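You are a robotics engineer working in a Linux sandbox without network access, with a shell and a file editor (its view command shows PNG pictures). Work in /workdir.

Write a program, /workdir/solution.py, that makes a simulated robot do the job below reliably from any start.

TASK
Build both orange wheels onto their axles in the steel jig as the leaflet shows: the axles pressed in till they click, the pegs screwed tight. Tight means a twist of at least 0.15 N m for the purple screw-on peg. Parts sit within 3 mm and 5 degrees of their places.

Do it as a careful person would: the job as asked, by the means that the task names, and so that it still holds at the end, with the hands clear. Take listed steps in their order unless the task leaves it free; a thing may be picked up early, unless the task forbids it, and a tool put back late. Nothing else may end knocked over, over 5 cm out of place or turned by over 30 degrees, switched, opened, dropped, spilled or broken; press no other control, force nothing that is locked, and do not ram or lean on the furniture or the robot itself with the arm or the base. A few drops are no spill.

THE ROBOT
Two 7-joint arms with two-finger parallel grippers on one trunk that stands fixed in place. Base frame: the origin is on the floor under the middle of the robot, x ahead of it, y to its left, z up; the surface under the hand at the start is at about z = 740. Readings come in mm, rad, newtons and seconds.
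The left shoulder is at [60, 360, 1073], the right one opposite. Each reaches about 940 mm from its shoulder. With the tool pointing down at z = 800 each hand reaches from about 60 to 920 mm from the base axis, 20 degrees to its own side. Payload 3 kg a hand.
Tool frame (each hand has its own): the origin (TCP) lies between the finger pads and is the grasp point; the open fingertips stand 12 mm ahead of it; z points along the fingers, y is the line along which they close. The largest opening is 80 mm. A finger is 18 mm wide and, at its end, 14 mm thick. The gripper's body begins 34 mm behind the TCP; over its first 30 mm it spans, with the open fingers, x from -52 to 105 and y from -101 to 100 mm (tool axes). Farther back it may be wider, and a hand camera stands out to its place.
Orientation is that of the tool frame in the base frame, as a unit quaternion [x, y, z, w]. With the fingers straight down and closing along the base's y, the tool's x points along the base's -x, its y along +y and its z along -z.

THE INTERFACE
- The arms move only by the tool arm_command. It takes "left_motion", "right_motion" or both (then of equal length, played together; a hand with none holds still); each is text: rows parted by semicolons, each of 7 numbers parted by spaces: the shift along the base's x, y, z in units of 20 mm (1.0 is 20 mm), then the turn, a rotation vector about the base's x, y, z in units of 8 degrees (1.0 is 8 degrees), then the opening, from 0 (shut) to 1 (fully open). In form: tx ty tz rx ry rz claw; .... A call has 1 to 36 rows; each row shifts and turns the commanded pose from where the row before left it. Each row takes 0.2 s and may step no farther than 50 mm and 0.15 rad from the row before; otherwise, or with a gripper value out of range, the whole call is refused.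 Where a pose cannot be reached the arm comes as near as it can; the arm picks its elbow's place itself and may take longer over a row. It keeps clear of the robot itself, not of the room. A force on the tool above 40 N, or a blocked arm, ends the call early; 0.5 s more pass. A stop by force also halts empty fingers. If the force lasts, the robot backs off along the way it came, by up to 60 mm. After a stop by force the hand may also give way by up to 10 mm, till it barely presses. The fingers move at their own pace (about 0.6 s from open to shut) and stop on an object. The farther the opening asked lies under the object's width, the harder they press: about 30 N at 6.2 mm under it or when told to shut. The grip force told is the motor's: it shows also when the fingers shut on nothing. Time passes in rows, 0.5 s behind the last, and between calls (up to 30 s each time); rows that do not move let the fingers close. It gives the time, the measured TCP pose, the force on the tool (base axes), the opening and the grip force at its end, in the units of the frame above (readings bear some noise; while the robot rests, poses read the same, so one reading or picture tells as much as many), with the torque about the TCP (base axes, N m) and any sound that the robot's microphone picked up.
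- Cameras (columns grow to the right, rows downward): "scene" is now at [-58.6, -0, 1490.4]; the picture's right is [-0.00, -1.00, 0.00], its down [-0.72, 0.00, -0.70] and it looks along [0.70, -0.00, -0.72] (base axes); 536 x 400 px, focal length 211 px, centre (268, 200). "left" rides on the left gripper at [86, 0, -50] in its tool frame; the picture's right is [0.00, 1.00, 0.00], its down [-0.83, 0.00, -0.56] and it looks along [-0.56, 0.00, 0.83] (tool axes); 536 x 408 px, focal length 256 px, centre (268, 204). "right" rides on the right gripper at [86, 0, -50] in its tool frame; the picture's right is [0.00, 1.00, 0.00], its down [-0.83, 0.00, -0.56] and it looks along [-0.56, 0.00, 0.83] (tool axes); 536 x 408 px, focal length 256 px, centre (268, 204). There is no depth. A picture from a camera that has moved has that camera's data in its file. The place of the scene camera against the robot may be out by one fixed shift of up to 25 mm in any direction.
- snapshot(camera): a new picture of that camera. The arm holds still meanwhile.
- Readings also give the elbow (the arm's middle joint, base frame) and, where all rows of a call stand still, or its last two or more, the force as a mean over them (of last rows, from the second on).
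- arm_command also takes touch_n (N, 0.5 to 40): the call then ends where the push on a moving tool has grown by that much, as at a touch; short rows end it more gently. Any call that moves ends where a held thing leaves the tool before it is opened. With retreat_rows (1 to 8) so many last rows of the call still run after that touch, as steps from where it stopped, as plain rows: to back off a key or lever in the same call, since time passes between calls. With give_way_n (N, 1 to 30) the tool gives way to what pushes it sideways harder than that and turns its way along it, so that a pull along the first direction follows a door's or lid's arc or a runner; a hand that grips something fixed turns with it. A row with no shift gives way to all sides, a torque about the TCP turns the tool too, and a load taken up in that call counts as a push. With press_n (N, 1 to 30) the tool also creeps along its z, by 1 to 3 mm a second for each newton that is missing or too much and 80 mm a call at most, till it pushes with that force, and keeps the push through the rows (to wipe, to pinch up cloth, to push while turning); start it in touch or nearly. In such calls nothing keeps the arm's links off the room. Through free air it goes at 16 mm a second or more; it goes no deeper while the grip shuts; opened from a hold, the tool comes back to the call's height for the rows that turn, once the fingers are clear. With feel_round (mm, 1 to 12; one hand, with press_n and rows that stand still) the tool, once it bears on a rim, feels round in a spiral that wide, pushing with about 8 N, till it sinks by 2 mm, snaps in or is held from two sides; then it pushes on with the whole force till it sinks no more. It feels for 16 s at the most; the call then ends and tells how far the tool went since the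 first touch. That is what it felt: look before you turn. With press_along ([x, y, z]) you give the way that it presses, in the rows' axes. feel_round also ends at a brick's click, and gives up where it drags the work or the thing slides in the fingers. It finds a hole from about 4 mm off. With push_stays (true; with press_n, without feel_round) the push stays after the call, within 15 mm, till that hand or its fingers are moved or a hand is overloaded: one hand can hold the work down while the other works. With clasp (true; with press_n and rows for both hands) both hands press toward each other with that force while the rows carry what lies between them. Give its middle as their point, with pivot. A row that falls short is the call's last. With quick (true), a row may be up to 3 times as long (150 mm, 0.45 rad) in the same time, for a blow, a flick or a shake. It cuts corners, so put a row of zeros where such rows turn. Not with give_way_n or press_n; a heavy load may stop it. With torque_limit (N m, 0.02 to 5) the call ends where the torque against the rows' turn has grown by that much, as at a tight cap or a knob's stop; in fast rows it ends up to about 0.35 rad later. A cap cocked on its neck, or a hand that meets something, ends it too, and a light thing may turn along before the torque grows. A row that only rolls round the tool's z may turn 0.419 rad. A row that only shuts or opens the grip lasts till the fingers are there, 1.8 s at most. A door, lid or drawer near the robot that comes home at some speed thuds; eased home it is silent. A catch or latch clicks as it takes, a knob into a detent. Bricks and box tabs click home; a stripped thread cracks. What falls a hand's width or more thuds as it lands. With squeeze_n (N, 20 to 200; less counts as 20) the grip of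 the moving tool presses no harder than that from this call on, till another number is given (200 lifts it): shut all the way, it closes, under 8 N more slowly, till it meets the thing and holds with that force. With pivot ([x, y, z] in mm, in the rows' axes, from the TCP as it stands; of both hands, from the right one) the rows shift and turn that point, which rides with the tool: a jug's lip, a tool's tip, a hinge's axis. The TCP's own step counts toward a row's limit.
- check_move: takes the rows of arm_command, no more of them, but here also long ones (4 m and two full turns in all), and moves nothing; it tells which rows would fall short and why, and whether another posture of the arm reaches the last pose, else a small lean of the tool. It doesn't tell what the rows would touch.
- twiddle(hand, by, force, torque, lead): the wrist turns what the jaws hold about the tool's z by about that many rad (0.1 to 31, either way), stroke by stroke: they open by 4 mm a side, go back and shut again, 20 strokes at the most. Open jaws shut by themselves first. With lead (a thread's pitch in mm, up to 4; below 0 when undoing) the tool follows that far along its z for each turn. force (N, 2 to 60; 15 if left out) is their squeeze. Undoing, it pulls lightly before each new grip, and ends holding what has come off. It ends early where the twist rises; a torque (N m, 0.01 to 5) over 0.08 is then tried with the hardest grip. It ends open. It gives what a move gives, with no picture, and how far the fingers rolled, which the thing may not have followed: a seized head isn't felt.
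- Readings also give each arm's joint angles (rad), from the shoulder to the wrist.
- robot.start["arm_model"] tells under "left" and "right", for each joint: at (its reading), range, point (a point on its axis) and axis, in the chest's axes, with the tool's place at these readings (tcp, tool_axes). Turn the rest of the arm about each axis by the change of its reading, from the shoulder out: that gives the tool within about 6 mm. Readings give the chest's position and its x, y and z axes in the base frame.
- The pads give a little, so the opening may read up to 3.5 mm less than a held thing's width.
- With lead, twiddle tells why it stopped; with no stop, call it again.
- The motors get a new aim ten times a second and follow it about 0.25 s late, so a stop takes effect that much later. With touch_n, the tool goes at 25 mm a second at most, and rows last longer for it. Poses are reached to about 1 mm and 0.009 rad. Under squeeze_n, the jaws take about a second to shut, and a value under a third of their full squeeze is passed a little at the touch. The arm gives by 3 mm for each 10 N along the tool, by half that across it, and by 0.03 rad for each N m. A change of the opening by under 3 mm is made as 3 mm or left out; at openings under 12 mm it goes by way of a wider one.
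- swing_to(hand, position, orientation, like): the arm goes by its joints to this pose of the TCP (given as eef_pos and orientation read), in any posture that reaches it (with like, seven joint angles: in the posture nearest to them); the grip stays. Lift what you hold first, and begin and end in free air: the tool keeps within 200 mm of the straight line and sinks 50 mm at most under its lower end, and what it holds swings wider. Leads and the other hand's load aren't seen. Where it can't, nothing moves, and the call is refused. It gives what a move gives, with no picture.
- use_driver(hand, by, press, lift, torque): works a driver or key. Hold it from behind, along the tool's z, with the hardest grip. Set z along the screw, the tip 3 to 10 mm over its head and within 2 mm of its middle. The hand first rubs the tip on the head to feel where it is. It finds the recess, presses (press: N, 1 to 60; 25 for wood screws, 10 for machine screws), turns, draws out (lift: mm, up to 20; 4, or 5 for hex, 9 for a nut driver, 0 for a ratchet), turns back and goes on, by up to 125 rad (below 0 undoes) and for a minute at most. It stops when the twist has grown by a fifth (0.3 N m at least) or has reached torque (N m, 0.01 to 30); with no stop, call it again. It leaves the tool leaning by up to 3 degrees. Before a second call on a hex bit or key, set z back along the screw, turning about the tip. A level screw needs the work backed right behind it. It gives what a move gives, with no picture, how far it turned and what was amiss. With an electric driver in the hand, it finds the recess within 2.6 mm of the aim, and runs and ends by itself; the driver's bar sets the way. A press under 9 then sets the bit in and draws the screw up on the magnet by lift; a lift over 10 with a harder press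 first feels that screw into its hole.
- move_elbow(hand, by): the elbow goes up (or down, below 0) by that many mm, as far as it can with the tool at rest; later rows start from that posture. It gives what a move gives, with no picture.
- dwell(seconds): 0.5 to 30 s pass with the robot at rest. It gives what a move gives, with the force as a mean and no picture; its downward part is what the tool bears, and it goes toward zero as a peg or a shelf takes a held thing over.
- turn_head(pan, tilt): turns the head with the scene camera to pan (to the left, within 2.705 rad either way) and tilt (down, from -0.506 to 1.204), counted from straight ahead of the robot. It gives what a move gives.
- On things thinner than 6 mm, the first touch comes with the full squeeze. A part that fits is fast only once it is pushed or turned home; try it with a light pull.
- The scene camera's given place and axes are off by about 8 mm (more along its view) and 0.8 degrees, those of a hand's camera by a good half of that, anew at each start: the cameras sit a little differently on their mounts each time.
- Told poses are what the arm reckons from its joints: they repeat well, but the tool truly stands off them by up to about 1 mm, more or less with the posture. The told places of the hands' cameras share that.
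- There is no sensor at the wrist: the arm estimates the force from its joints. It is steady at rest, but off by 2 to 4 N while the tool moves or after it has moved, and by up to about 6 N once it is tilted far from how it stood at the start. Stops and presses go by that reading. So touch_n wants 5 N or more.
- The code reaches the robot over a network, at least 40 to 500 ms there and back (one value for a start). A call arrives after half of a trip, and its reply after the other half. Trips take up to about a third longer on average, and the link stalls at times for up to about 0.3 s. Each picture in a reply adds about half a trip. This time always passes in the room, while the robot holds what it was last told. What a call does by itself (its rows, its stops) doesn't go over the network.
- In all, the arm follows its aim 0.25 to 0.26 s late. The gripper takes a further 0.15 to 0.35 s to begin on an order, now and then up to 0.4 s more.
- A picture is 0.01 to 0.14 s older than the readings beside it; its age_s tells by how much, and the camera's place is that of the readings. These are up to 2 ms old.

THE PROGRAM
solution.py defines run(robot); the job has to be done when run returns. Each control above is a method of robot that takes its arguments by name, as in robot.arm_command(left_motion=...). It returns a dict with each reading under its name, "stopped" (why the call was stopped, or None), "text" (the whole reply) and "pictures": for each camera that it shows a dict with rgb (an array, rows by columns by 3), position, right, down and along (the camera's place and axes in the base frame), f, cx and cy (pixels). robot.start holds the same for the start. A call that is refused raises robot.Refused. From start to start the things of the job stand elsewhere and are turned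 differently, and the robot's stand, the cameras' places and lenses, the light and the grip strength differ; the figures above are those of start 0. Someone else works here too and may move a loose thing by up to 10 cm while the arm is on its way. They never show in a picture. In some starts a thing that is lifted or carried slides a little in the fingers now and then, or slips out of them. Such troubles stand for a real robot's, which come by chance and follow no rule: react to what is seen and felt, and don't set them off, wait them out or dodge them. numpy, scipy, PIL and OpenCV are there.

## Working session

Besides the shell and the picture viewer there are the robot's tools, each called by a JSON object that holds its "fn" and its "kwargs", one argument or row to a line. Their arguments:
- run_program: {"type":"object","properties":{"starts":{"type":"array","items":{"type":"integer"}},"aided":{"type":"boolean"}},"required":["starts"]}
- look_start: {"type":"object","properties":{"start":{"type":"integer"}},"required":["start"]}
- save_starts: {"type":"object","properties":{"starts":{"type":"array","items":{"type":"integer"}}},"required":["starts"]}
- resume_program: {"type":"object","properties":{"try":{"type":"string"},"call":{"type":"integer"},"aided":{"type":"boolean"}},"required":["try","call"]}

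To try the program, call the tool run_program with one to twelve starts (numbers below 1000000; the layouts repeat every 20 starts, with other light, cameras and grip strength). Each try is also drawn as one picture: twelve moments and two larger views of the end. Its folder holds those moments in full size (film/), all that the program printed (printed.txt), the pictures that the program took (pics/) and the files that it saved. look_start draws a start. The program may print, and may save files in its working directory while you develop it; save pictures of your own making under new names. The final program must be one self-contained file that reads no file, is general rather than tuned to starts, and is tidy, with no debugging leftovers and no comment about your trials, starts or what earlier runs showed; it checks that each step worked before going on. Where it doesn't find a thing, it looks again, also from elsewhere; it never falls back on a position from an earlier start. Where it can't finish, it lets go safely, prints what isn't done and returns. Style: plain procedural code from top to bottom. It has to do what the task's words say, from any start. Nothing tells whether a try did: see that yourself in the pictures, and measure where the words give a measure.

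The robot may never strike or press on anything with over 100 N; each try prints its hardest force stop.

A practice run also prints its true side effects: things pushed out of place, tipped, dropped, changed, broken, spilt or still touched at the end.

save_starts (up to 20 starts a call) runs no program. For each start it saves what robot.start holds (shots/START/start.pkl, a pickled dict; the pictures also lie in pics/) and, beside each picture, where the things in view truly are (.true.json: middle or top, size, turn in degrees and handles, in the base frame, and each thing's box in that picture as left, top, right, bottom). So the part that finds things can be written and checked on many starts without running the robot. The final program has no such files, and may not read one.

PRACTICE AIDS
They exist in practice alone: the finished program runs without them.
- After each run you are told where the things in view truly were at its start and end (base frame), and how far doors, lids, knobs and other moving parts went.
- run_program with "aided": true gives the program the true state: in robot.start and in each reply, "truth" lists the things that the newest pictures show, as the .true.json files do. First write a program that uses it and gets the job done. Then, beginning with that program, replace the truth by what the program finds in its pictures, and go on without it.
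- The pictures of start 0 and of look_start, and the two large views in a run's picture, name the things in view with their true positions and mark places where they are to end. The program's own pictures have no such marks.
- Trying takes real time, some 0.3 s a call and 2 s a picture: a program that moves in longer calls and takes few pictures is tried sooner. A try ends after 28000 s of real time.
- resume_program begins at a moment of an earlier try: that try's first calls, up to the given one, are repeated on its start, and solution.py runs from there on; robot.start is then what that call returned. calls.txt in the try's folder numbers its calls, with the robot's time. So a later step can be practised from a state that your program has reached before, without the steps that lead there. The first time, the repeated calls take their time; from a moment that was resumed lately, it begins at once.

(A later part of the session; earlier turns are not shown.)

```bash
cd /workdir/dev; sed -n 860,1300p main.py
```

```text
        spread = RANDOM.normal(size=(2, 1200, 3)) * np.linspace(0, 1, 1200)[:, None]
        place, axis, score = fit_pose(views, kind, part["place"] + 5 * spread[0], part["axis"] + .15 * spread[1])
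    else:
        kind = "holder" if "axle" in kind else kind
        place, score = fit_level(views, kind, at_height(part["place"], BOARD["place"][2] + WAITING[kind]), 2.5)
        place = at_height(place, part["place"][2])
    turned = np.cross(axis, part["axis"]) if is_two_sided(kind) else axis - part["axis"]
    near = np.linalg.norm(place - part["place"]) + 20 * np.linalg.norm(turned) < 8
    if score < KINDS[kind]["sure"]:
        (place, axis, score), near = find_loose(views, part), False
        part.update(loose=True, lost=is_plain(kind) or score < 1.15 * KINDS[kind]["sure"])
    if part["lost"]:
        part.update(missed=part["missed"] + [part["place"]], hindered=[])
        raise Trouble("it is not where it was")
    part.update(place=place, axis=axis)
    return near


def come_down(hand, part, place, turn, gap):
    """Lowers the hand toward a part. By a loose one, where anything may stand, it feels its way."""
    guard = dict(touch_n=10) if part["loose"] else {}
    if move(hand, [(place, turn, gap)], 25, 2, **guard):
        raise Trouble("something is in the way of the hand")


def look_closely(hand, part, place, turn):
    """Views of a part from over the pose that is to grip it; a loose one is seen from two sides."""
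    twist = unfold(hand, place, turn)[6] - outward(hand, place) + SIDE[hand] * 45 * DEG
    aslant = turn * Rot.from_rotvec(Z * np.sign(twist) * 60 * DEG)
    views = []
    for up, posture, gap in [(90, aslant, 70)] * part["loose"] + [(55, turn, 47)]:
        while not is_clear(place + Z * up, posture, gap, part):
            up += 10
        travel(hand, place + Z * (up + 40 * part["loose"]), posture, gap)
        if part["loose"]:
            come_down(hand, part, place + Z * up, posture, gap)
        views.append(look(hand))
    return views


def draw_aside(hand, part):
    """Draws a part that cannot be gripped where it lies to open ground, under the shut fingertips."""
    points = round_about(part)
    top = part["place"] + Z * under(part["kind"], -part["axis"][2])
    turns = [pointing(yaw * DEG, lean * DEG) for yaw in range(0, 360, 15) for lean in (0, 15, -15, -30, -42)]
    poses = [(top - FINGERTIP * turn.apply(Z), turn) for turn in turns]
    poses.sort(key=lambda pose: awkwardness(hand, *pose, 0, points) + 100 * pose[1].apply(Z)[2])
    ways = sorted(heading(np.arange(0, 360, 20) * DEG) * 35, key=lambda way: max(0, overhang(top + way).max() + 30)
                  - sum(apart(points, top + share * way).min() for share in (.3, .6, 1)))
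    for way, (place, turn) in itertools.product(ways[:4], poses[:20]):
        if all(is_clear(place + share * way - Z * 5, turn, 0, part) for share in (0, .5, 1)):
            break
    else:
        raise Trouble("the fingers do not get at it")
    part.update(lost=True, hindered=[])
    travel(hand, place + Z * 20, turn, 0)
    shift(hand, -Z * 25, step=3, touch_n=5)
    shift(hand, way, step=3, press_n=5, press_along=[0, 0, -1])
    shift(hand, Z * 20, step=5)


def reach_over(hand, part, stack):
    """Brings the open fingers just over a part. Gives the pose that grips it."""
    kind, gap = part["kind"], opening(part["kind"])
    for _ in range(5):
        if part["loose"] and len(part["hindered"]) > 1:
            break
        grip, _ = plan_grip(hand, part, stack)
        part["hindered"].append(grip_pose(part, *grip)[1])      # it counts as such until it has worked
        if locate(look_closely(hand, part, *grip_pose(part, *grip)), part):
            place, turn = grip_pose(part, *grip)
            if part["loose"] and not is_clear(place, turn, gap, part):
                break
            over = part["place"][2] + under(kind, -part["axis"][2]) + FINGERTIP
            come_down(hand, part, at_height(place, max(over, place[2]) + 8), turn, gap)
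            if not part["loose"] or is_still_there(look(hand), part):
                return place, turn
        part["hindered"].pop()
    else:
        raise Trouble("it does not keep still")
    draw_aside(hand, part)
    raise Trouble("it lay where the fingers had no room")


def pick_up(hand, part, stack):
    kind = part["kind"]
    width, gap = KINDS[kind]["grip"][0], opening(kind)
    make_room(hand)
    place, turn = reach_over(hand, part, stack)
    if move(hand, [(place, turn, gap)], 5, touch_n=6):
        if reading(hand, "eef_pos")[2] > place[2] + (2 if kind == "wheel" else 3.5):
            part["lost"] = len(part["hindered"]) > 1 and not part["loose"]
            raise Trouble("something is in the way of the fingers")
        shift(hand, Z * 1.5)
    set_jaws(hand, 0)
    if not -4.5 < reading(hand, "finger_gap") - width < 3:
        part["lost"] = True
        part["missed"] += [part["place"]] * int(reading(hand, "finger_gap") < 3)
        set_jaws(hand, gap)
        raise Trouble("the fingers did not close on it")
    tcp, turn = pose_of(hand)
    ARMS[hand]["load"] = dict(part=part, place=turn.inv().apply(part["place"] - tcp) * (1, 0, 1),
                              axis=unit(turn.inv().apply(part["axis"]) * (1, 0, 1)))
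    part.update(missed=[], hindered=[])


def is_still_there(view, part):
    near = part["place"] + np.array(list(itertools.product(np.linspace(-1.2, 1.2, 5), repeat=2))) @ [X, Y]
    scores = likeness([view], part["kind"], np.vstack([near, part["place"] + RANDOM.normal(size=(400, 2)) @ [X, Y] * 4]), part["axis"])
    return scores[:len(near)].max() > max(.8 * KINDS[part["kind"]]["sure"], scores.max() - .1)


def check_load(view, knocked):
    """Sees whether the held part has slid between the pads and, if it is large or was knocked, tipped."""
    load = ARMS[view["hand"]]["load"]
    kind, turn = load["part"]["kind"], view["turn"]
    view = dict(view, free=np.pad(np.ones_like(view["free"][3:-3, 3:-3]), 3))
    down = unit(turn.inv().apply(-Z) * (1, 0, 1))
    ways = np.ones(3) if knocked or kind in ("wheel", "peg") else X

    def moved(changes):
        return (load["place"] + changes[:, :2] @ [down, np.cross(Y, down)],
                Rot.from_rotvec(changes[:, 2:] * Y).apply(load["axis"]))

    def score(changes):
        places, axes = moved(changes * ways)
        doubt = np.log1p((changes / (1.5, .3, .03)) ** 2) @ (.015, .05, .025) * KINDS[kind]["sure"]
        return likeness([view], kind, view["tcp"] + turn.apply(places), turn.apply(axes)) - doubt

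    seeds = RANDOM.normal(size=(2500, 3)) * (6 + KINDS[kind]["grip"][1] / 2, 1, .1) * np.linspace(0, 1.5, 2500)[:, None]
    seeds[:, 0] = abs(seeds[:, 0])
    change, _ = climb(score, seeds * ways, (.7, .4, .03))
    change *= ways * (abs(change) > (.9, 1.2, 2 * DEG if kind == "wheel" else 4 * DEG))
    (load["place"],), (load["axis"],) = moved(change[None])


def let_go(hand, gap):
    """Opens the fingers; the part is taken to stay where it is."""
    load, (tcp, turn) = ARMS[hand]["load"], pose_of(hand)
    load["part"].update(place=tcp + turn.apply(load["place"]), axis=turn.apply(load["axis"]), loose=True)
    ARMS[hand]["load"] = None
    set_jaws(hand, gap)


def set_down(hand):
    """Sets the held part on the table: upright if the hand can turn that far, or else lying."""
    load = ARMS[hand]["load"]
    part, kind = load["part"], load["part"]["kind"]
    points, gap = obstacles(part), min(80, opening(kind) + (0 if kind == "wheel" else 12))
    steady = .8 * np.arctan2(*KINDS[kind]["size"]) / DEG      # a part less askew than this rights itself
    options = []
    for floor, sign in itertools.product(bare_places(hand), (1, -1)[:1 + is_two_sided(kind)]):
        slant = np.arctan2(sign * load["axis"][0], -sign * load["axis"][2])
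        tilts = np.r_[np.linspace(0, slant, 25), slant - np.sign(slant) * np.pi / 2].clip(-1.3, 1.3)
        for yaw, tilt in itertools.product((-120, -90, -60, 60, 90, 120), tilts):
            turn = pointing(outward(hand, floor) + yaw * DEG, -tilt)
            place = floor + Z * under(kind, np.cos(slant - tilt)) - turn.apply(load["place"])
            place[2] = max(place[2], floor[2] - turn.apply(corners(0)[:8])[:, 2].min())
            askew = abs(slant - tilt) / DEG
            cost = 20 * askew / steady if askew < steady else 40 + abs(askew - 90) + abs(abs(yaw) - 90)
            options.append((cost + awkwardness(hand, place, turn, gap, points), place, turn, askew < steady))
    if not options:
        raise Trouble("there is no room to set it down")
    _, place, turn, upright = min(options, key=lambda option: option[0])
    travel(hand, place + Z * 25, turn, rest=1)
    shift(hand, -Z * 26, step=3, touch_n=5)
    let_go(hand, gap)
    shift(hand, -turn.apply(Z) * 45, step=15)
    part["axis"] = Z if upright else unit(part["axis"] * (1, 1, 0))
    part["place"] = at_height(part["place"], BOARD["place"][2] - BOARD_THICK + under(kind, part["axis"][2]))


# ---------------------------------------------------------------------------------------------
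# Building
# ---------------------------------------------------------------------------------------------
def plan_stack(colour, spacer):
    """What goes onto the axle of that colour, in the leaflet's order, with the height of each part's foot."""
    socket, axle = all_of(f"{colour} socket")[0], f"{colour} axle"
    mouth = socket["place"] + Z * KINDS[socket["kind"]]["size"][1]
    steps, level = [(axle, mouth[2] - SOCKET_DEPTH)], mouth[2] - SOCKET_DEPTH + HEAD_THICK
    for kind in (spacer, "bearing", "core tube", "bearing", spacer, "peg"):
        steps.append((kind, level))
        level += 2 * KINDS[kind]["size"][1]
    steps.insert(4, ("wheel", steps[2][1]))
    socket["stack"] = dict(name=axle, place=mouth, steps=steps, mark=socket, hand=hand_for(mouth), done=0,
                           tip=steps[0][1] + 2 * KINDS[axle]["size"][1])
    return socket["stack"]


def sight_stack(view, stack):
    """Corrects where an axle stands, by the uppermost thing round it that shows well."""
    kind, height = stack["mark"]["kind"], stack["mark"]["place"][2]
    place, score = fit_level([view], kind, at_height(stack["place"], height), 1.5)
    if score > KINDS[kind]["sure"] and apart(place, stack["place"]) < 4:
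        stack["place"] = at_height(.3 * stack["place"] + .7 * place, stack["place"][2])


def holding_at(hand, stack, foot, yaw=0):
    """The pose that holds the load upright on the line of an axle, its foot at that height."""
    load, turn = ARMS[hand]["load"], ARMS[hand]["turn"]
    turn = Rot.from_rotvec(Z * yaw) * swing(turn.apply(load["axis"]), Z) * turn
    return at_height(stack["place"], foot + KINDS[load["part"]["kind"]]["size"][1]) - turn.apply(load["place"]), turn


def foot_of_load(hand):
    load, (tcp, turn) = ARMS[hand]["load"], pose_of(hand)
    return tcp + turn.apply(load["place"] - load["axis"] * KINDS[load["part"]["kind"]]["size"][1])


def put_on(hand, stack, seat):
    """Slips the held part over the axle, or presses a held axle into its socket, and lets go."""
    part = ARMS[hand]["load"]["part"]
    kind, clicks = part["kind"], NOW["clicks"]
    mouth = stack["place"][2] if "axle" in kind else stack["tip"]
    points = obstacles(part, stack)
    yaw = min(np.arange(-180, 180, 15) * DEG, key=lambda yaw: abs(yaw) / DEG / 10 + awkwardness(
        hand, *holding_at(hand, stack, depths(hand, stack, seat)[0], yaw), opening(kind), points))
    for attempt in range(4):
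        above = 12 if is_two_sided(kind) else 25
        travel(hand, *holding_at(hand, stack, mouth + above, 0 if attempt else yaw))
        view = look(hand)
        if kind != "silver axle":       # it mirrors what is round it, and is placed by touch alone
            check_load(view, attempt > 0)
        if kind not in ("wheel", "peg"):
            sight_stack(view, stack)
        near = mouth + (20 if "axle" in kind else 4)
        move(hand, [(*holding_at(hand, stack, near), 0)], 20)
        aside = np.clip(stack["place"] - foot_of_load(hand), -2, 2) * (.6, .6, 0)
        goal, enough = depths(hand, stack, seat)
        place, turn = holding_at(hand, stack, near)
        move(hand, [(place + aside - Z * down, turn, 0) for down in (2, near - goal)], 4, touch_n=9)
        for _ in range(2):
            if foot_of_load(hand)[2] > enough and NOW["clicks"] <= clicks:
                press(hand, 10, feel_round=3 + attempt)
        if "axle" in kind:
            for force in (17, 22, 27):
                if NOW["clicks"] <= clicks:
                    press(hand, force)
        if NOW["clicks"] > clicks if "axle" in kind else foot_of_load(hand)[2] < enough:
            let_go(hand, opening(kind))
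            return
        shift(hand, Z * (mouth + above - foot_of_load(hand)[2]), step=10)
    raise Trouble("it does not go on")


def depths(hand, stack, seat):
    """How low the held part's foot is to be brought, and how low it must come to be safely on."""
    kind = ARMS[hand]["load"]["part"]["kind"]
    if "axle" in kind:
        return seat - 1, seat + 3
    if kind == "wheel":
        return seat - 1, seat + 3
    if kind == "peg":
        return stack["tip"] - THREAD_LEAD_IN - 2, stack["tip"] - THREAD_LEAD_IN + 1.2
    top = max(foot + 2 * KINDS[below]["size"][1] for below, foot in stack["steps"][1:stack["done"]] + [(kind, 0)])
    tcp_over_foot = holding_at(hand, stack, 0)[0][2]
    goal = max(max(seat, top) + max(0, 16 - tcp_over_foot), stack["tip"] - PALM - tcp_over_foot)
    return goal, max(goal + 2, stack["tip"] - 2 * KINDS[kind]["size"][1] - 6)


def height_on_axle(hand, stack, kind, seat):
    """Looks from above at how far over its seat a part is on an axle. Gives None if it is not there."""
    arm, half = ARMS[hand], KINDS[kind]["size"][1]
    place = at_height(arm["place"], stack["tip"] + (80 if kind == "peg" else 40))
    move(hand, [(place - Z * 10, arm["turn"], arm["gap"]), (place, arm["turn"], max(arm["gap"], 45))], 30, 3)
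    view = look(hand)

    def score(poses):
        doubt = np.log1p((poses[:, [0, 1, 3, 4]] / (.6, .6, .03, .03)) ** 2).sum(1) * .04
        return likeness([view], kind, at_height(stack["place"], seat + half) + poses[:, :3], unit(Z + poses[:, 3:] @ [X, Y])) - doubt

    seeds = RANDOM.normal(size=(1500, 5)) * (.6, .6, 0, .1, .1) * RANDOM.uniform(0, 1.5, (1500, 1))
    seeds[:, 2] = RANDOM.uniform(-2, stack["tip"] - seat + 1, len(seeds))
    pose, best = climb(score, seeds, (.4, .4, .7, .02, .02))
    return pose[2] if best > .7 * KINDS[kind]["sure"] else None


def push_down(hand, stack, kind, seat):
    """Pushes a ring that hangs on an axle down with the fingertips, one on either side of the axle."""
    top = max(seat + 2 * KINDS[kind]["size"][1] + FINGERTIP - 1, stack["tip"] - PALM)
    travel(hand, at_height(stack["place"], stack["tip"] + 32), ARMS[hand]["turn"], 22 if kind == "wheel" else 10)
    shift(hand, Z * (top - ARMS[hand]["place"][2]), step=4, touch_n=12)


def is_seated(hand, part, stack, seat, felt):
    """Checks that a part has come down onto its seat; felt tells that it was let go safely on the axle."""
    kind = part["kind"]
    if "axle" in kind:
        return felt
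    for limit in (2.5, 3.5, 6):
        over = height_on_axle(hand, stack, kind, seat)
        if over is None:
            return felt
        if kind == "peg" or over < limit:
            return True
        push_down(hand, stack, kind, seat)
    part.update(place=at_height(stack["place"], seat + over + KINDS[kind]["size"][1]), axis=Z, loose=True, lost=False)
    return False


def build_in(stack, kind, seat):
    """Gets one part onto its axle, looking for it and standing it up again as often as need be."""
    left = BOARD["axes"][1] * SIDE[stack["hand"]]
    part = max((thing for thing in all_of(kind) if not thing["stack"]), key=lambda thing: thing["place"] @ left)
    hand = stack["hand"]
    for _ in range(16):
        if NOW["knocks"] > 4:
            raise Trouble("the arms keep running into something")
        if part["lost"]:
            seek(part)
        try:
            if ARMS[hand]["load"]:
                set_down(hand)
                continue
            hand = choose_hand(part, stack)
            pick_up(hand, part, stack)
            if not is_upright(part):
                continue
            put_on(hand, stack, seat)
            felt = True
        except Trouble as trouble:
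            print(f"The {kind} for the {stack['name']}: {trouble}.")
            if not part["lost"] or apart(part["place"], stack["place"]) > 25:
                continue
            felt = False
        if is_seated(hand, part, stack, seat, felt):
            part.update(place=at_height(stack["place"], seat + KINDS[kind]["size"][1]), axis=Z, stack=stack, lost=False)
            if kind != "core tube" and "axle" not in kind:
                stack["mark"] = part
            return part
    raise Trouble(f"the {kind} does not get onto the {stack['name']}")


def screw_tight(stack, peg, seat):
    """Turns the peg down its thread till the twist has risen and the peg is seen to sit on the spacer."""
    hand, half = stack["hand"], KINDS["peg"]["size"][1]
    over = stack["tip"] - THREAD_LEAD_IN - seat
    make_room(hand)
    for limit in (2.2, 2.6, 3, 3):
        peg["place"] = at_height(stack["place"], seat + over + half)
        travel(hand, peg["place"] + Z * (half + 40), pointing(outward(hand, peg["place"])), opening("peg"))
        sight_stack(look(hand), stack)
        turn = ARMS[hand]["turn"]
        top = at_height(stack["place"], seat + over + 2 * half)
        move(hand, [(top + Z * 20, turn, opening("peg"))], 20)
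        move(hand, [(top - Z * 10, turn, opening("peg"))], 5, touch_n=6)
        for _ in range(3):
            stopped = note(NOW["robot"].twiddle(hand=hand, by=20, force=20, torque=TWIST, lead=THREAD_PITCH))
            if stopped:
                break
        forget_aim(hand)
        set_jaws(hand, opening("peg"))
        over = height_on_axle(hand, stack, "peg", seat)
        if over is None:
            break
        if "rose to the torque" in stopped and over < limit:
            peg["place"] = at_height(stack["place"], seat + half)
            return
    raise Trouble(f"the peg on the {stack['name']} does not get tight")


def keep_home(stacks):
    """If an axle has been heard to pop out, presses on one after the other till it has clicked in again."""
    built = [stack for stack in stacks if stack["done"]]
    for stack in built:
        if NOW["clicks"] < len(built):
            hand, pegged = stack["hand"], stack["mark"]["kind"] == "peg"
            top = stack["mark"]["place"] + Z * KINDS["peg"]["size"][1] if pegged else at_height(stack["place"], stack["tip"])
            make_room(hand)
            travel(hand, top + Z * (FINGERTIP + 20), pointing(outward(hand, top)), 10 * pegged)
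            shift(hand, -Z * 22, step=4, touch_n=8)
            press(hand, 25)
    if NOW["clicks"] < len(built):
        raise Trouble("an axle has come out of its socket")


def clear_hands():
    """Sets down what is still held, and takes both hands away from the work."""
    for hand in SIDE:
        with contextlib.suppress(Trouble, NOW["robot"].Refused):
            if ARMS[hand]["load"]:
                set_down(hand)
        with contextlib.suppress(Trouble, NOW["robot"].Refused):
            if BOARD:
                park(hand)


def run(robot):
    for known in (NOW, ARMS, MOUNT, BOARD, THINGS):
        known.clear()
    NOW.update(robot=robot, readings=robot.start, clicks=0, knocks=0)
    for hand in SIDE:
        ARMS[hand] = dict(gap=min(80., float(reading(hand, "finger_gap"))), load=None, parked=False, short=0)
        forget_aim(hand)
    stacks = []
    try:
        find_board()
        take_stock()
        stacks = [plan_stack("silver", "gold spacer"), plan_stack("black", "red spacer")]
        for step, stack in itertools.product(range(len(stacks[0]["steps"])), stacks):
            kind, seat = stack["steps"][step]
            part = build_in(stack, kind, seat)
            if kind == "peg":
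                screw_tight(stack, part, seat)
            stack["done"] += 1
            keep_home(stacks)
        print("Both wheels are built, the axles have clicked in and the pegs are tight.")
    except (Trouble, robot.Refused) as trouble:
        print(f"Stopped: {trouble}.")
        for stack in stacks:
            print(f"Not done on the {stack['name']}:", ", ".join(kind for kind, _ in stack["steps"][stack["done"]:]) or "nothing")
    clear_hands()
```

```bash
cd /workdir/dev; cat t8.py; cat tail.py; cat mk.sh; cat lib.py; ls ../runs | tail -15
```

```text
from lib import *
from multiprocessing import Pool
def one(a):
    run,K,n0=a
    load(fn(run,n0)); BOARD['views']=[load(fn(run,k),False) for k in range(3,13)]
    part=all_of(K)[0]; part['missed']=[]; o=''
    V=[]
    for n in range(n0,n0+40):
        try: f=fn(run,n)
        except IndexError: break
        if 'puton' in f: break
        if 'lookfrom' in f:
            v=load(f,False)
            if min(apart(v['tcp'],b['tcp'])+abs(v['tcp'][2]-b['tcp'][2]) for b in BOARD['views'])<5 and all(apart(v['tcp'],b['tcp'])>5 for b in V): V.append(v)
        if len(V)==5: break
    p,tilt=sum([true(v,K) for v in V],[])[0]
    for k in range(3,len(V)+1):
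        vs=V[k-3:k]; f=find_loose(vs,part)
        o+='\n   %s %s %.2f home %.2f blobs %d %s'%(f[0]-p,f[1],f[2],fit_level(vs,K,part['home'],1)[1],len(blobs(vs[-1],part)),np.array([likeness([v],K,f[0],f[1])[0] for v in vs]))
    return '%s %s %s'%(run,p,tilt)+o
S='silver axle'
for o in Pool(2).imap(one,[('014_start%d'%s,S,14) for s in (62,63,64,66,67,68,69,70,71)]): print(o)


# ---- development only ----
import pickle as _pk, time as _time, traceback as _tb, builtins as _b, sys as _sys
np.set_printoptions(precision=1, suppress=True, linewidth=220)
_D = dict(n=0, calls=0, t=_time.time())
def _log(*a):
    with open('log.txt', 'a') as f: _b.print(*a, file=f)
def print(*a):
    _log('PRINT', *a); _b.print(*a)
def _short(x):
    if isinstance(x, dict):
        return ('<%s %s %s>' % (x['kind'], x['place'], (x['axis'] * 100).round().astype(int)) if 'kind' in x else '<%s %s>' % (x['name'][:6], x['place'][:2]) if 'steps' in x else 'v%s' % x.get('n'))
    if isinstance(x, (list, tuple)): return '(' + ' '.join(_short(y) for y in x) + ')'
    if isinstance(x, (float, np.floating)): return '%.2f' % x
    return str(x)
def _wrap(name, extra=None):
    f = globals()[name]
    def g(*a, **k):
        t = _time.process_time(); before = _short(a)
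        if name in ('build_in', 'seek', 'set_down', 'screw_tight', 'push_down', 'draw_aside'): _log('==', name, before)
        r = f(*a, **k)
        _log('  #', name, before, '->', _short(r), extra(*a) if extra else '', '%.1fs' % (_time.process_time() - t))
        return r
    globals()[name] = g
def _true(v, kind, p):
    c = [t for t in (_D.get('truth') or []) if all(w in t['name'] for w in kind.split()) and (kind != 'wheel' or 'scooter' in t['name'])]
    if not c: return ''
    t = min(c, key=lambda t: np.linalg.norm(t['centre'] - p)); return 'TRUE %s tilt %s' % (np.r_[t['centre'][:2], np.mean(t['foot_top_z'])], t['tilt'])
def _load(v, k=0):
    l = ARMS[v['hand']]['load']; p = v['tcp'] + v['turn'].apply(l['place'])
    return '%s %.1f deg at %s %s' % (l['place'], np.arctan2(l['axis'][0], -l['axis'][2]) / DEG, p, _true(v, l['part']['kind'], p))
for _n, _e in dict(build_in=None, seek=lambda p: _short(p) + _true(0, p['kind'], p['place']), set_down=None, draw_aside=None, screw_tight=None, push_down=None, calibrate=None, find_loose=None, plan_grip=None,
                   locate=lambda v, p: _short(p) + ' %.2f ' % likeness(v, p['kind'], p['place'], p['axis'])[0] + _true(v, p['kind'], p['place']), is_still_there=None, check_load=_load,
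                   pick_up=lambda h, p, s: '%s %.1f deg' % (ARMS[h]['load']['place'], np.arctan2(ARMS[h]['load']['axis'][0], -ARMS[h]['load']['axis'][2]) / DEG),
                   sight_stack=lambda v, s: _short(s) + ' %.2f' % likeness([v], s['mark']['kind'], at_height(s['place'], s['mark']['place'][2]))[0], height_on_axle=None,
                   take_stock=lambda: '%s %s' % (BOARD['place'], [(t['kind'][:8], t['place'].round(1).tolist()) for t in THINGS if t['kind'] not in ('pin', 'plate')])).items():
    _wrap(_n, _e)
_look = look
def look(hand):
    v = _look(hand); v['n'] = _D['n']; return v
class _Robot:
    def __init__(s, robot): s.r = robot; s.start = {k: v for k, v in robot.start.items() if k != 'truth'}; s.Refused = robot.Refused
    def snapshot(s, camera):
        r = s.r.snapshot(camera=camera); _D['n'] += 1; _D['calls'] += 1; _D['truth'] = r.get('truth')
        tag = _sys._getframe(3).f_code.co_name.replace('_', '')
        state = dict(ARMS=ARMS, MOUNT=MOUNT, THINGS=THINGS, BOARD={k: v for k, v in BOARD.items() if k != 'views'})
        _pk.dump(dict(pic=r['pictures'][camera], hand=camera, tag=tag, read={k: v for k, v in NOW['readings'].items() if k != 'pictures'}, truth=r.get('truth'), state=state), open('s%03d_%s.pkl' % (_D['n'], tag), 'wb'))
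        return r
    def __getattr__(s, name):
        def call(**k):
            r = getattr(s.r, name)(**k); _D['calls'] += 1
            h = k.get('hand') or ('left' if 'left_motion' in k else 'right'); p = np.array(r[h + '_eef_pos'])
            l = ARMS[h]['load']; R = Rot.from_quat(r[h + '_orientation'])
            _log(_D['calls'], h[0], {a: b for a, b in k.items() if 'motion' not in a and 'along' not in a and a != 'hand'} or '', p, 'e', p - ARMS[h]['place'], 'F', r[h + '_wrist_force'], 'g', r[h + '_finger_gap'],
                 'foot %s' % (p + R.apply(l['place'] - l['axis'] * KINDS[l['part']['kind']]['size'][1])) if l else '', 'el %d' % r[h + '_elbow'][1], 't', r['time_s'], '%.0f' % (_time.time() - _D['t']),
                 (r['stopped'] or '').split('): ')[-1][:60], *['%s=%s' % (a, r[a]) for a in ('heard', 'fingers rolled', 'strokes') if a in r])
            _pk.dump((_D['calls'], {a: r[a] for a in r if 'joint' in a or 'elbow' in a or 'eef' in a}), open('joints.pkl', 'ab'))
            return r
        return call
_run = run
def run(robot):
    _D['key'] = robot.start['left_eef_pos']; _D['noise'] = int(robot.start['pictures']['scene']['rgb'].sum()); _pk.dump(robot.start['arm_model'], open('model.pkl', 'wb'))
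    try: _run(_Robot(robot))
    except Exception: _log(_tb.format_exc()); raise
#!/bin/bash
# mk.sh [extra tail files]  -> /workdir/solution.py
cd /workdir/dev; cat main.py tail.py "$@" > ../solution.py; python -c "import ast;ast.parse(open('../solution.py').read())"
import sys,os; sys.path.insert(0,'/workdir/dev')
import main,pickle,glob,time,copy
from main import *
cv2.setNumThreads(1)
np.set_printoptions(precision=1,suppress=True,linewidth=220)
def restore(d):
    st=copy.deepcopy(d['state'])
    for k in('ARMS','MOUNT','BOARD'):
        getattr(main,k).clear(); getattr(main,k).update(st[k])
    THINGS[:]=st['THINGS']
def load(f,state=True):
    d=pickle.load(open(f,'rb')); h=d['hand']; r=d['read']
    if state: restore(d)
    v=read_picture(h,d['pic'],np.array(r[h+'_eef_pos']),Rot.from_quat(r[h+'_orientation']),r[h+'_finger_gap'])
    v.update(rgb=d['pic']['rgb'],truth=d.get('truth'),file=f,tag=d['tag']); return v
def fn(run,n): return glob.glob('/workdir/runs/%s/s%03d_*.pkl'%(run,n))[0]
def true(v,kind,p=None):
    c=[t for t in (v['truth'] or []) if all(w in t['name'] for w in kind.split()) and (kind!='wheel' or 'scooter' in t['name'])]
    c=[(np.r_[t['centre'][:2],np.mean(t['foot_top_z'])],t['tilt']) for t in c]
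    return c if p is None else min(c,key=lambda t:np.linalg.norm(t[0]-p),default=None)
def tile(v,at,items=(),half=50,scale=4,text=''):
    c=np.round(project(v,np.array(at,float))).astype(int); img=np.pad(v['rgb'],((600,600),(600,600),(0,0)))
    c=np.clip(c,-400,900); x0,y0=c-half
    im=cv2.resize(img[y0+600:y0+600+2*half,x0+600:x0+600+2*half],None,fx=scale,fy=scale,interpolation=cv2.INTER_CUBIC)
    for (kind,p,a),col in zip(items,[(0,255,0),(255,0,255),(0,255,255),(255,255,0)]):
        P,M,N,S,C=outline(v,kind,np.array(p,float)[None],np.array(a,float)[None])
        for q in P[0][S[0]>0]: cv2.circle(im,tuple(np.round((q-[x0,y0]+.5)*scale).astype(int).tolist()),1,col,-1)
    cv2.putText(im,text,(3,13),0,.42,(255,255,255),1); return im
def sheet(name,tiles,cols):
    tiles=list(tiles)+[0*tiles[0]]*(-len(tiles)%cols)
    cv2.imwrite('/workdir/pics/%s.png'%name,np.vstack([np.hstack(tiles[k:k+cols]) for k in range(0,len(tiles),cols)])[...,::-1])
014_start71
014_start77
014_start79
015_start62
015_start63
015_start64
015_start65
015_start66
015_start67
015_start68
015_start69
015_start70
015_start71
015_start77
015_start79
```

```bash
cd /workdir/dev; cat ed.py; cat stats.py; cat ev.py; cat seg.sh; ls ../runs/015_start68 | head -80; cat ../runs/015_start68/printed.txt | head -40
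```

```text
S=open('/workdir/dev/main.py').read()
def rep(a,b,n=1):
    global S
    assert S.count(a)==n,(S.count(a),a); S=S.replace(a,b)
def fun(name,new):
    global S
    i=S.index('\ndef %s('%name)+1; j=S.find('\n\n\n',i); j=len(S) if j<0 else j+1
    S=S[:i]+(new.strip('\n')+'\n'+S[j:] if new else S[j+2:])
def save():
    import ast; ast.parse(S); open('/workdir/dev/main.py','w').write(S)
import re,sys,glob,numpy as np,collections
np.set_printoptions(precision=1,suppress=True,linewidth=200)
H=collections.defaultdict(list); L=collections.defaultdict(list); FR=collections.Counter(); N=collections.Counter(); PD=collections.Counter()
vec=lambda s:np.array(s.split(),float)
for f in sorted(sum([glob.glob('/workdir/runs/%s*/log.txt'%a) for a in sys.argv[1:]],[])):
    run=f.split('/')[-2]; k=0; Fm=0
    for l in open(f):
        m=re.match(r'== build_in \(<(\w+) .*> (.*) [\d.]+\)',l)
        if m: k+=1; cur='%02d %s'%(k,m[2]); N[cur]+=1; first=1
        m=re.search(r'height_on_axle.* -> (\S+)',l)
        if m: H[cur+('' if first else ' again')].append(np.nan if m[1]=='None' else float(m[1])); first=0
        if 'feel_round' in l: FR[cur]+=1
        if l.startswith('== push_down'): PD[cur]+=1
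        m=re.search(r'# locate .*-> (\S+) <([a-z ]+) \[([^]]*)\].*> ([-\d.]+) TRUE \[([^]]*)\]',l)
        if m: L[m[2]].append(np.r_[vec(m[3])-vec(m[5]),float(m[4])*10])
        m=re.search(r' F \[([^]]*)\]',l)
        if m and 'press_n' not in l:
            F=np.linalg.norm(vec(m[1].replace(',','')))
            if F>16: print(run,cur,'FORCE',l[:140].strip())
        m=re.search(r'heard=(.*)',l)
        if m and not('axle' in cur and m[1].strip()=='snap'): print(run,cur,'HEARD',m[1][:40])
        if 'blocked' in l or 'Traceback' in l: print(run,cur,'BLOCKED/TB')
for k in sorted(H):
    a=np.array(H[k]); b=a[~np.isnan(a)]; print(k.ljust(22),'n',len(a),'none',np.isnan(a).sum(),np.percentile(b,[0,50,100]) if len(b) else '','feel',FR[k],'push',PD[k])
for k,v in L.items(): v=np.array(v); print(k.ljust(12),len(v),'mean',v.mean(0),'sd',v.std(0),'max',abs(v).max(0)[:3],'min score %.1f'%v[:,3].min())
import re,sys,glob
for f in sorted(sum([glob.glob('/workdir/runs/%s*/log.txt'%a) for a in sys.argv[1:]],[])):
    run=f.split('/')[-2]; secs=open(f).read().split('\n== build_in ')[1:]
    for k,s in enumerate(secs,1):
        P=[p.split(': ')[-1] for p in re.findall(r'PRINT (.*)',s) if 'Both' not in p and 'dropped' not in p and 'Not done' not in p and 'test over' not in p]
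        if not P: continue
        ab={'it slipped':'SLIP','it is not where':'notthere','the fingers did':'nogrip','the fingers do ':'noaccess','it lay':'DRAG','something':'inway','the arm':'noreach','it does not keep':'restless','it does not go':'notgoon','GIVEN':'GIVENUP'}
        P=[next((v for a,v in ab.items() if p.startswith(a)),p.replace('FORCED ','F:').split(' ')[-1] if 'FORCED' in p else p) for p in P]
        o=[]
        for p in P:
            if o and o[-1][0]==p: o[-1][1]+=1
            else: o.append([p,1])
        kind=re.match(r'.*> (.*) [\d.]+\)',s)[1]; V=[int(v) for v in re.findall(r'\bv(\d+)',s)] or [0]
        T=re.findall(r'TRUE \[([^]]*)\] tilt (\d+)',s.split('PRINT',1)[1]); T=[' '.join(a.replace('. ',' ').split())+'/'+b for a,b in T]
        print(run[-2:],k,kind,'v%d-%d'%(min(V),max(V)),' '.join(p+('x%d'%n if n>1 else '') for p,n in o),'| at',T[:1],'setdown',s.count('== set_down'))
#!/bin/bash
# seg.sh run k [k2] : the k-th build_in section(s) of a log
awk -v a=$2 -v b=${3:-$2} '/^== build_in/{n++} n>=a&&n<=b' /workdir/runs/$1/log.txt | sed "s/  */ /g; s/\[ /[/g; s/-> None//; s/ [0-9.]*s$//; s/ el [-0-9]* / /; s/ t [0-9.]* [0-9]* / /; s/ \[0 0 100\]//g; s/the force on the tool changed.*; the c/TOUCH/; s/'//g" | grep -v "# build_in" | cut -c1-${W:-190}
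calls.txt
film
film.png
joints.pkl
log.txt
model.pkl
pics
printed.txt
s001_findboard.pkl
s002_findboard.pkl
s003_lookfrom.pkl
s004_lookfrom.pkl
s005_lookfrom.pkl
s006_lookfrom.pkl
s007_lookfrom.pkl
s008_lookfrom.pkl
s009_lookfrom.pkl
s010_lookfrom.pkl
s011_lookfrom.pkl
s012_lookfrom.pkl
s013_lookclosely.pkl
s014_lookfrom.pkl
s015_lookfrom.pkl
s016_lookfrom.pkl
s017_lookfrom.pkl
s018_lookclosely.pkl
s019_lookclosely.pkl
s020_reachover.pkl
s021_lookclosely.pkl
s022_lookclosely.pkl
s023_lookfrom.pkl
s024_lookfrom.pkl
s025_lookfrom.pkl
s026_lookfrom.pkl
s027_lookclosely.pkl
s028_lookclosely.pkl
s029_lookclosely.pkl
s030_lookclosely.pkl
s031_reachover.pkl
s032_lookfrom.pkl
s033_lookfrom.pkl
s034_lookfrom.pkl
s035_lookclosely.pkl
s036_lookclosely.pkl
s037_lookclosely.pkl
s038_lookclosely.pkl
s039_reachover.pkl
s040_lookclosely.pkl
s041_lookclosely.pkl
s042_reachover.pkl
s043_lookclosely.pkl
s044_lookclosely.pkl
s045_reachover.pkl
s046_lookclosely.pkl
s047_lookclosely.pkl
s048_reachover.pkl
s049_lookclosely.pkl
s050_lookclosely.pkl
s051_reachover.pkl
s052_lookclosely.pkl
s053_lookclosely.pkl
s054_reachover.pkl
s055_lookclosely.pkl
s056_lookclosely.pkl
s057_reachover.pkl
s058_lookclosely.pkl
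s059_lookclosely.pkl
s060_reachover.pkl
s061_lookclosely.pkl
s062_lookclosely.pkl
s063_reachover.pkl
s064_lookclosely.pkl
s065_lookclosely.pkl
s066_reachover.pkl
s067_lookclosely.pkl
s068_lookclosely.pkl
s069_reachover.pkl
s070_lookclosely.pkl
s071_lookclosely.pkl
s072_reachover.pkl
GIVEN UP the silver axle does not get onto the silver axle
```

```bash
cd /workdir/dev; ./seg.sh 015_start68 1 | head -70; python ev.py 006 007 008 009 010 011 | cut -c1-200
```

```text
== build_in (<silver [665.3 156.2]> silver axle 774.25)
 # plan_grip (right <silver axle [800.7 -73.2 781.8]> <silver [665.3 156.2]>) -> ((0.37 0.14 6) 11.00)
27 r [800.7 -72.5 847.6] e [-0. 0.7 0.3] F [0.9, 1.0, 3.1] g 46.9 
 # locate ((v13) <silver axle [800.7 -73.2 781.8]>) -> True <silver axle [800.7 -72.7 781.8]> 0.50 TRUE [801. -74. 782.5] tilt 0
29 r [800.8 -72.6 832. ] e [0.1 0.1 0.2] F [0.4, -1.1, 2.8] g 19.9 
30 r {touch_n: 6} [800.9 -72.8 792.2] e [0.2 -0.1 -0.1] F [1.7, -0.2, 3.2] g 19.9 
31 r [800.9 -73. 792.4] e [0.2 -0.3 0.1] F [1.9, -0.8, 3.5] g 7.0 
 # pick_up (right <silver axle [800.7 -73.2 781.8]> <silver [665.3 156.2]>)  [1.6 0. 10.5] -8.0 deg
PRINT FORCED silver axle 0.03/0
32 r [796.8 -66.4 858.9] e [0.2 -0.5 0.5] F [0.0, -0.6, 1.5] g 7.0 foot [796.7 -66.3 817.8] 
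33 r [797. -65.9 868.6] e [0.4 -0. 0.2] F [-0.8, -1.1, 0.5] g 11.9 
PRINT The silver axle for the silver axle: dropped.
== seek (<silver axle [796.6 -65.9 858.4]>)
34 r [707.5 21.5 901.7] e [-0. 0.1 0.4] F [0.8, 0.6, 3.2] g 79.4 
36 r [698.8 -168.2 886.7] e [-0.4 0.4 0.4] F [0.2, 1.0, 0.8] g 79.4 
38 r [709.5 -218.6 891.5] e [-0.1 -0. 0.2] F [0.1, -0.2, 2.3] g 79.4 
 # find_loose ((v14 v15 v16) <silver axle [796.6 -65.9 858.4]>) -> ([793.5 -66.8 775.7] [-0.6 -0.5 0.6] 0.35)
40 r [649.6 -189.4 941.7] e [0.2 -0.3 0.4] F [0.5, -1.0, 0.9] g 79.4 
 # find_loose ((v15 v16 v17) <silver axle [796.6 -65.9 858.4]>) -> ([793.2 -65.4 775.5] [-0.6 -0.4 0.6] 0.53)
 # seek (<silver axle [796.6 -65.9 858.4]>)  <silver axle [793.2 -65.4 775.5] [-63 -43 64]>TRUE [797. -66. 798.5] tilt 0
 # plan_grip (right <silver axle [793.2 -65.4 775.5] [-63 -43 64]> <silver [665.3 156.2]>) -> ((0.38 0.42 12) 19.84)
42 r [781.7 -73.8 918.1] e [0.8 0. 0. ] F [1.3, 0.3, 1.6] g 69.6 
43 r {touch_n: 10} [781.9 -73.8 878.4] e [1. 0. 0.3] F [0.9, -0.3, 1.5] g 69.6 
45 r [782. -73.5 883.3] e [1.1 0.3 0.2] F [-0.4, 1.1, 1.5] g 46.5 
46 r {touch_n: 10} [782. -73.5 843.1] e [1.1 0.3 0. ] F [0.0, 1.7, 1.7] g 46.5 
 # locate ((v18 v19) <silver axle [793.2 -65.4 775.5] [-63 -43 64]>) -> True <silver axle [794.8 -66.7 774.4] [-68 -44 59]> 0.43 TRUE [797. -66. 798.5] tilt 0
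48 r {touch_n: 10} [782.5 -74.8 815.8] e [1. 0.5 0.8] F [0.4, 0.5, 0.3] g 19.6 
 # is_still_there (v20 <silver axle [794.8 -66.7 774.4] [-68 -44 59]>) -> False
 # plan_grip (right <silver axle [794.8 -66.7 774.4] [-68 -44 59]> <silver [665.3 156.2]>) -> ((0.38 0.42 12) 28.40)
50 r [782.3 -75.5 915.9] e [0.8 -0.2 0.1] F [-0.6, 0.4, 1.1] g 69.6 
51 r {touch_n: 10} [782.1 -75.1 876.4] e [0.6 0.2 0.6] F [-0.4, 1.1, 2.9] g 69.6 
53 r [782.6 -75.3 881.1] e [1.1 0. 0.3] F [-0.3, 1.5, 1.3] g 46.5 
54 r {touch_n: 10} [782.7 -75.4 841.5] e [1.2 -0.1 0.7] F [-0.3, 1.5, 1.2] g 46.5 
 # find_loose ((v21 v22) <silver axle [794.8 -66.7 774.4] [-68 -44 59]>) -> ([793.8 -71.8 779.6] [-0.2 -0.5 0.8] 0.39)
PRINT The silver axle for the silver axle: it is not where it was.
== seek (<silver axle [794.8 -66.7 774.4] [-68 -44 59]>)
56 r [708.1 21.3 901.7] e [0.6 -0.1 0.4] F [0.9, 0.1, 1.5] g 79.4 
58 r [700.2 -168.6 886.9] e [1. 0. 0.6] F [-1.9, 0.7, 2.2] g 79.4 
60 r [710.9 -218.9 892.1] e [1.3 -0.3 0.8] F [-1.2, 0.3, 0.2] g 79.4 
 # find_loose ((v23 v24 v25) <silver axle [794.8 -66.7 774.4] [-68 -44 59]>) -> ([781.2 -75.8 788.7] [0.6 0.4 -0.7] 0.37)
62 r [650.1 -189.6 941.9] e [0.7 -0.5 0.6] F [0.1, -1.4, 1.6] g 79.4 
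 # find_loose ((v24 v25 v26) <silver axle [794.8 -66.7 774.4] [-68 -44 59]>) -> ([785.4 -76.4 783.6] [0.5 0.6 -0.6] 0.52)
 # seek (<silver axle [794.8 -66.7 774.4] [-68 -44 59]>)  <silver axle [785.4 -76.4 783.6] [54 61 -58]>TRUE [797. -66. 798.5] tilt 0
 # plan_grip (right <silver axle [785.4 -76.4 783.6] [54 61 -58]> <silver [665.3 156.2]>) -> ((0.37 0.07 0) 126.35)
64 r [790.7 -72.3 909.8] e [1.2 -0.5 0.5] F [-0.1, 0.4, 1.4] g 69.6 
65 r {touch_n: 10} [790.3 -72. 869.1] e [0.8 -0.2 -0.2] F [0.4, 0.9, 2.2] g 69.6 
67 r [790.2 -71.9 874.3] e [0.7 -0.1 0. ] F [0.0, -0.6, 0.8] g 46.5 
68 r {touch_n: 10} [790.5 -71.8 834.4] e [1. 0. 0.1] F [-0.2, -0.2, 2.1] g 46.5 
 # locate ((v27 v28) <silver axle [785.4 -76.4 783.6] [54 61 -58]>) -> False <silver axle [785.5 -77.7 788.2] [44 48 -75]> 0.52 TRUE [797. -66. 798.5] tilt 0
 # plan_grip (right <silver axle [785.5 -77.7 788.2] [44 48 -75]> <silver [665.3 156.2]>) -> ((0.89 -0.70 0) 89.39)
70 r [784. -79.5 922.1] e [0.5 0.4 0.5] F [-0.1, -0.5, 2.0] g 69.6 
71 r {touch_n: 10} [784.2 -79.9 882.1] e [0.7 -0. 0.5] F [0.0, -0.3, 1.9] g 69.6 
73 r [784.1 -80.1 886.5] e [0.6 -0.2 -0.1] F [1.1, -0.6, 3.1] g 46.5 
74 r {touch_n: 10} [783.6 -79.6 847.6] e [0.1 0.3 1. ] F [1.2, 0.5, 2.3] g 46.5 
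 # locate ((v29 v30) <silver axle [785.5 -77.7 788.2] [44 48 -75]>) -> True <silver axle [785.3 -75.9 788.7] [45 43 -78]> 0.52 TRUE [797. -66. 798.5] tilt 0
76 r {touch_n: 10} [783.7 -78.1 836.7] e [0.4 -0.3 0.3] F [0.5, 0.2, 1.5] g 19.6 
 # is_still_there (v31 <silver axle [785.3 -75.9 788.7] [45 43 -78]>) -> True
78 r {touch_n: 6} [784. -77.6 794.4] e [0.7 0.2 2.2] F [-0.6, 1.5, 5.1] g 19.6 
79 r [784.4 -77.5 794.4] e [1.1 0.3 2.2] F [-0.9, 1.2, 5.7] g 0.0 
80 r [784. -77.5 794.4] e [0.7 0.3 2.2] F [-0.4, 1.2, 4.8] g 19.9 
PRINT The silver axle for the silver axle: the fingers did not close on it.
== seek (<silver axle [785.3 -75.9 788.7] [45 43 -78]>)
81 r [708.3 20.5 902.2] e [0.8 -0.9 0.9] F [-0.4, -0.8, 1.1] g 80.1 
83 r [699.1 -168.8 886.9] e [-0.1 -0.2 0.6] F [0.8, -0.3, 2.7] g 80.1 
85 r [710.7 -219.7 892. ] e [1.1 -1.1 0.7] F [1.8, 0.7, 1.8] g 80.1 
 # find_loose ((v32 v33 v34) <silver axle [785.3 -75.9 788.7] [45 43 -78]>) -> ([787.2 -62.5 783.1] [-0.7 0.3 0.7] 0.46)
 # seek (<silver axle [785.3 -75.9 788.7] [45 43 -78]>)  <silver axle [787.2 -62.5 783.1] [-68 26 69]>TRUE [797. -66. 798.5] tilt 0
 # plan_grip (right <silver axle [787.2 -62.5 783.1] [-68 26 69]> <silver [665.3 156.2]>) -> ((0.39 0.42 0) 14.15)
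87 r [783.6 -60.6 918.9] e [1.5 -0. 0.6] F [-0.6, 0.8, 1.3] g 70.0 
88 r {touch_n: 10} [783.1 -60.6 878.9] e [1. -0. 0.6] F [1.6, 2.1, 2.5] g 70.0 
45 3 gold spacer v17-211 it is not to be seenx2 notthere it is not to be seenx5 it is not to be seen. | at ['716 156 787.5/0'] setdown 0
33 14 red spacer v52-59 SLIP | at ['646 301 767.5/0'] setdown 0
33 16 peg v75-84 SLIP | at ['647 -300 775./0'] setdown 0
35 4 red spacer v20-27 SLIP | at ['595 -179 767.5/0'] setdown 0
37 15 peg v55-73 noreach inway SLIP | at ['615 363 756.5/90'] setdown 2
42 3 gold spacer v17-28 SLIP | at ['628 184 760.5/45'] setdown 1
43 14 red spacer v50-60 SLIP | at ['639 288 759.5/90'] setdown 1
59 15 peg v55-69 inwayx2 | at ['628 355 756.5/90'] setdown 1
```

```bash
cd /workdir/dev; cat drop.py; cat plan.py; cat keys.py
```

```text
# ---- forced drops ----
def _start(): return min(_KEYS, key=lambda s: np.linalg.norm(np.subtract(_KEYS[s], _D['key'])))
_put_on, _screw, _build, _clear, _keep = put_on, screw_tight, build_in, clear_hands, keep_home
def put_on(hand, stack, seat):
    part = ARMS[hand]['load']['part']; plan = _PLAN[_start()]
    if _D['k'] in plan and not part.get('tested'):
        part['tested'] = True; share, tilt = plan[_D['k']]
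        arm = ARMS[hand]; goal, turn = holding_at(hand, stack, stack['tip'] + 12 - 30 * ('axle' in part['kind']))
        top = at_height(arm['place'], goal[2]); gap = KINDS[part['kind']]['grip'][0] + 4
        at = top + share * (goal - top)
        print('FORCED', part['kind'], '%s/%s' % (share, tilt))
        move(hand, [(top, arm['turn'], 0), (at, arm['turn'] * Rot.from_rotvec(Y * tilt * DEG), 0)], 35)
        part.update(place=at, lost=True); arm['load'] = None
        move(hand, [(at + Z * 10 + (goal - top) * .1 * (.9 > share > .1), arm['turn'], gap)], 8)
        raise Trouble('dropped')
    return _put_on(hand, stack, seat)
def screw_tight(stack, peg, seat):
    if _start() in (_POP, _TORQUE): _screw(stack, peg, seat)
def build_in(stack, kind, seat):
    _D['k'] = _D.get('k', 0) + 1
    if _D['k'] > max(_PLAN[_start()], default=99): raise Trouble('test over')
    if stack.get('dead'): _log('== build_in (<dead [0 0]> %s 0.0)' % kind); return
    try: return _build(stack, kind, seat)
    except Trouble as t:
        print('GIVEN UP', t); stack['dead'] = True; NOW['clicks'] += 'axle' in kind; _clear()
def keep_home(stacks):
    if _start() == _POP and _D['k'] in (2, 10, 16):
        stack = stacks[_D['k'] == 10]; hand = stack['hand']; make_room(hand); p = at_height(stack['place'], stack['tip'] + (-3 if _D['k'] < 16 else 25))
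        travel(hand, p, pointing(0), 50); set_jaws(hand, 0)
        for k in range(14):
            if NOW['clicks'] == 2: shift(hand, Z * 1)
        print('GIVEN pop test', NOW['clicks']); set_jaws(hand, 50); shift(hand, Z * 40)
    _keep(stacks)
def print(*a):
    _log('PRINT', *a)
    if 'GIVEN' in str(a) or not _PLAN[_start()]: _b.print(*a)
def clear_hands():
    if _start() == _TORQUE:
        for peg in all_of('peg'):
            hand = peg['stack']['hand']; make_room(hand); way = -1
            turn = pointing(outward(hand, peg['place'])); travel(hand, peg['place'] + Z * 60, turn, 47)
            move(hand, [(peg['place'] + Z * 13, turn, 47)], 5, touch_n=6); set_jaws(hand, 0)
            for k in range(14):
                note(NOW['robot'].dwell(seconds=.5)); look(hand); _log('TORQUE', hand, '%.1f' % (unfold(hand, *pose_of(hand))[6] / DEG), NOW['readings'][hand + '_ft_torque'][2], [{k: v for k, v in t.items() if k not in ('size', 'centre') and 'box' not in k} for t in _D['truth'] if 'peg' in t['name'] and apart(t['centre'], peg['place']) < 20])
                move(hand, [(ARMS[hand]['place'], Rot.from_rotvec(Z * way * (1.5 if k < 8 else 5) * DEG) * ARMS[hand]['turn'], 0)])
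            set_jaws(hand, 47); shift(hand, Z * 60)
    _clear()


_KEYS = {62: [555.6, 208.2, 1053.3], 63: [536.2, 216.2, 1074.4], 64: [636.4, 235.6, 993.7], 65: [445.5, 286.8, 1062.8], 66: [544.3, 378.2, 1057.9], 67: [603.5, 332.8, 993.0], 68: [484.8, 294.5, 1059.6], 69: [645.7, 206.6, 1042.3], 70: [569.2, 184.2, 1088.2], 71: [665.9, 142.5, 1004.4], 77: [624.0, 212.5, 1052.2], 79: [639.4, 188.3, 992.7]}
_PLAN = {62: {1: (.05, 20), 2: (.05, -20)},
         63: {1: (.08, -25), 2: (.08, 20)},
         64: {1: (.3, 25), 2: (.015, 0), 3: (.15, 70)},
         65: {1: (.15, 25), 2: (.55, 0)},
         66: {1: (.55, 0), 2: (.3, 25)},
         67: {1: (.015, 0), 2: (.12, 0), 7: (.55, 0), 8: (.8, 0)},
         68: {1: (.03, 0), 2: (.03, 0), 3: (.8, 0)},
         69: {1: (.55, 25), 4: (.8, 0)},
         70: {11: (.55, 0), 12: (.6, 0), 15: (.6, 20), 16: (.65, 0)},
         71: {1: (0, 10), 2: (0, 10)},
         77: {16: (0, 0)}, 79: {}}
_TORQUE, _POP = 79, 77
import pickle,sys
print('\n\n_KEYS =',{int(s):(lambda d:list(d['left_eef_pos']))(pickle.load(open('/workdir/shots/%s/start.pkl'%s,'rb'))) for s in sys.argv[1:]})
```

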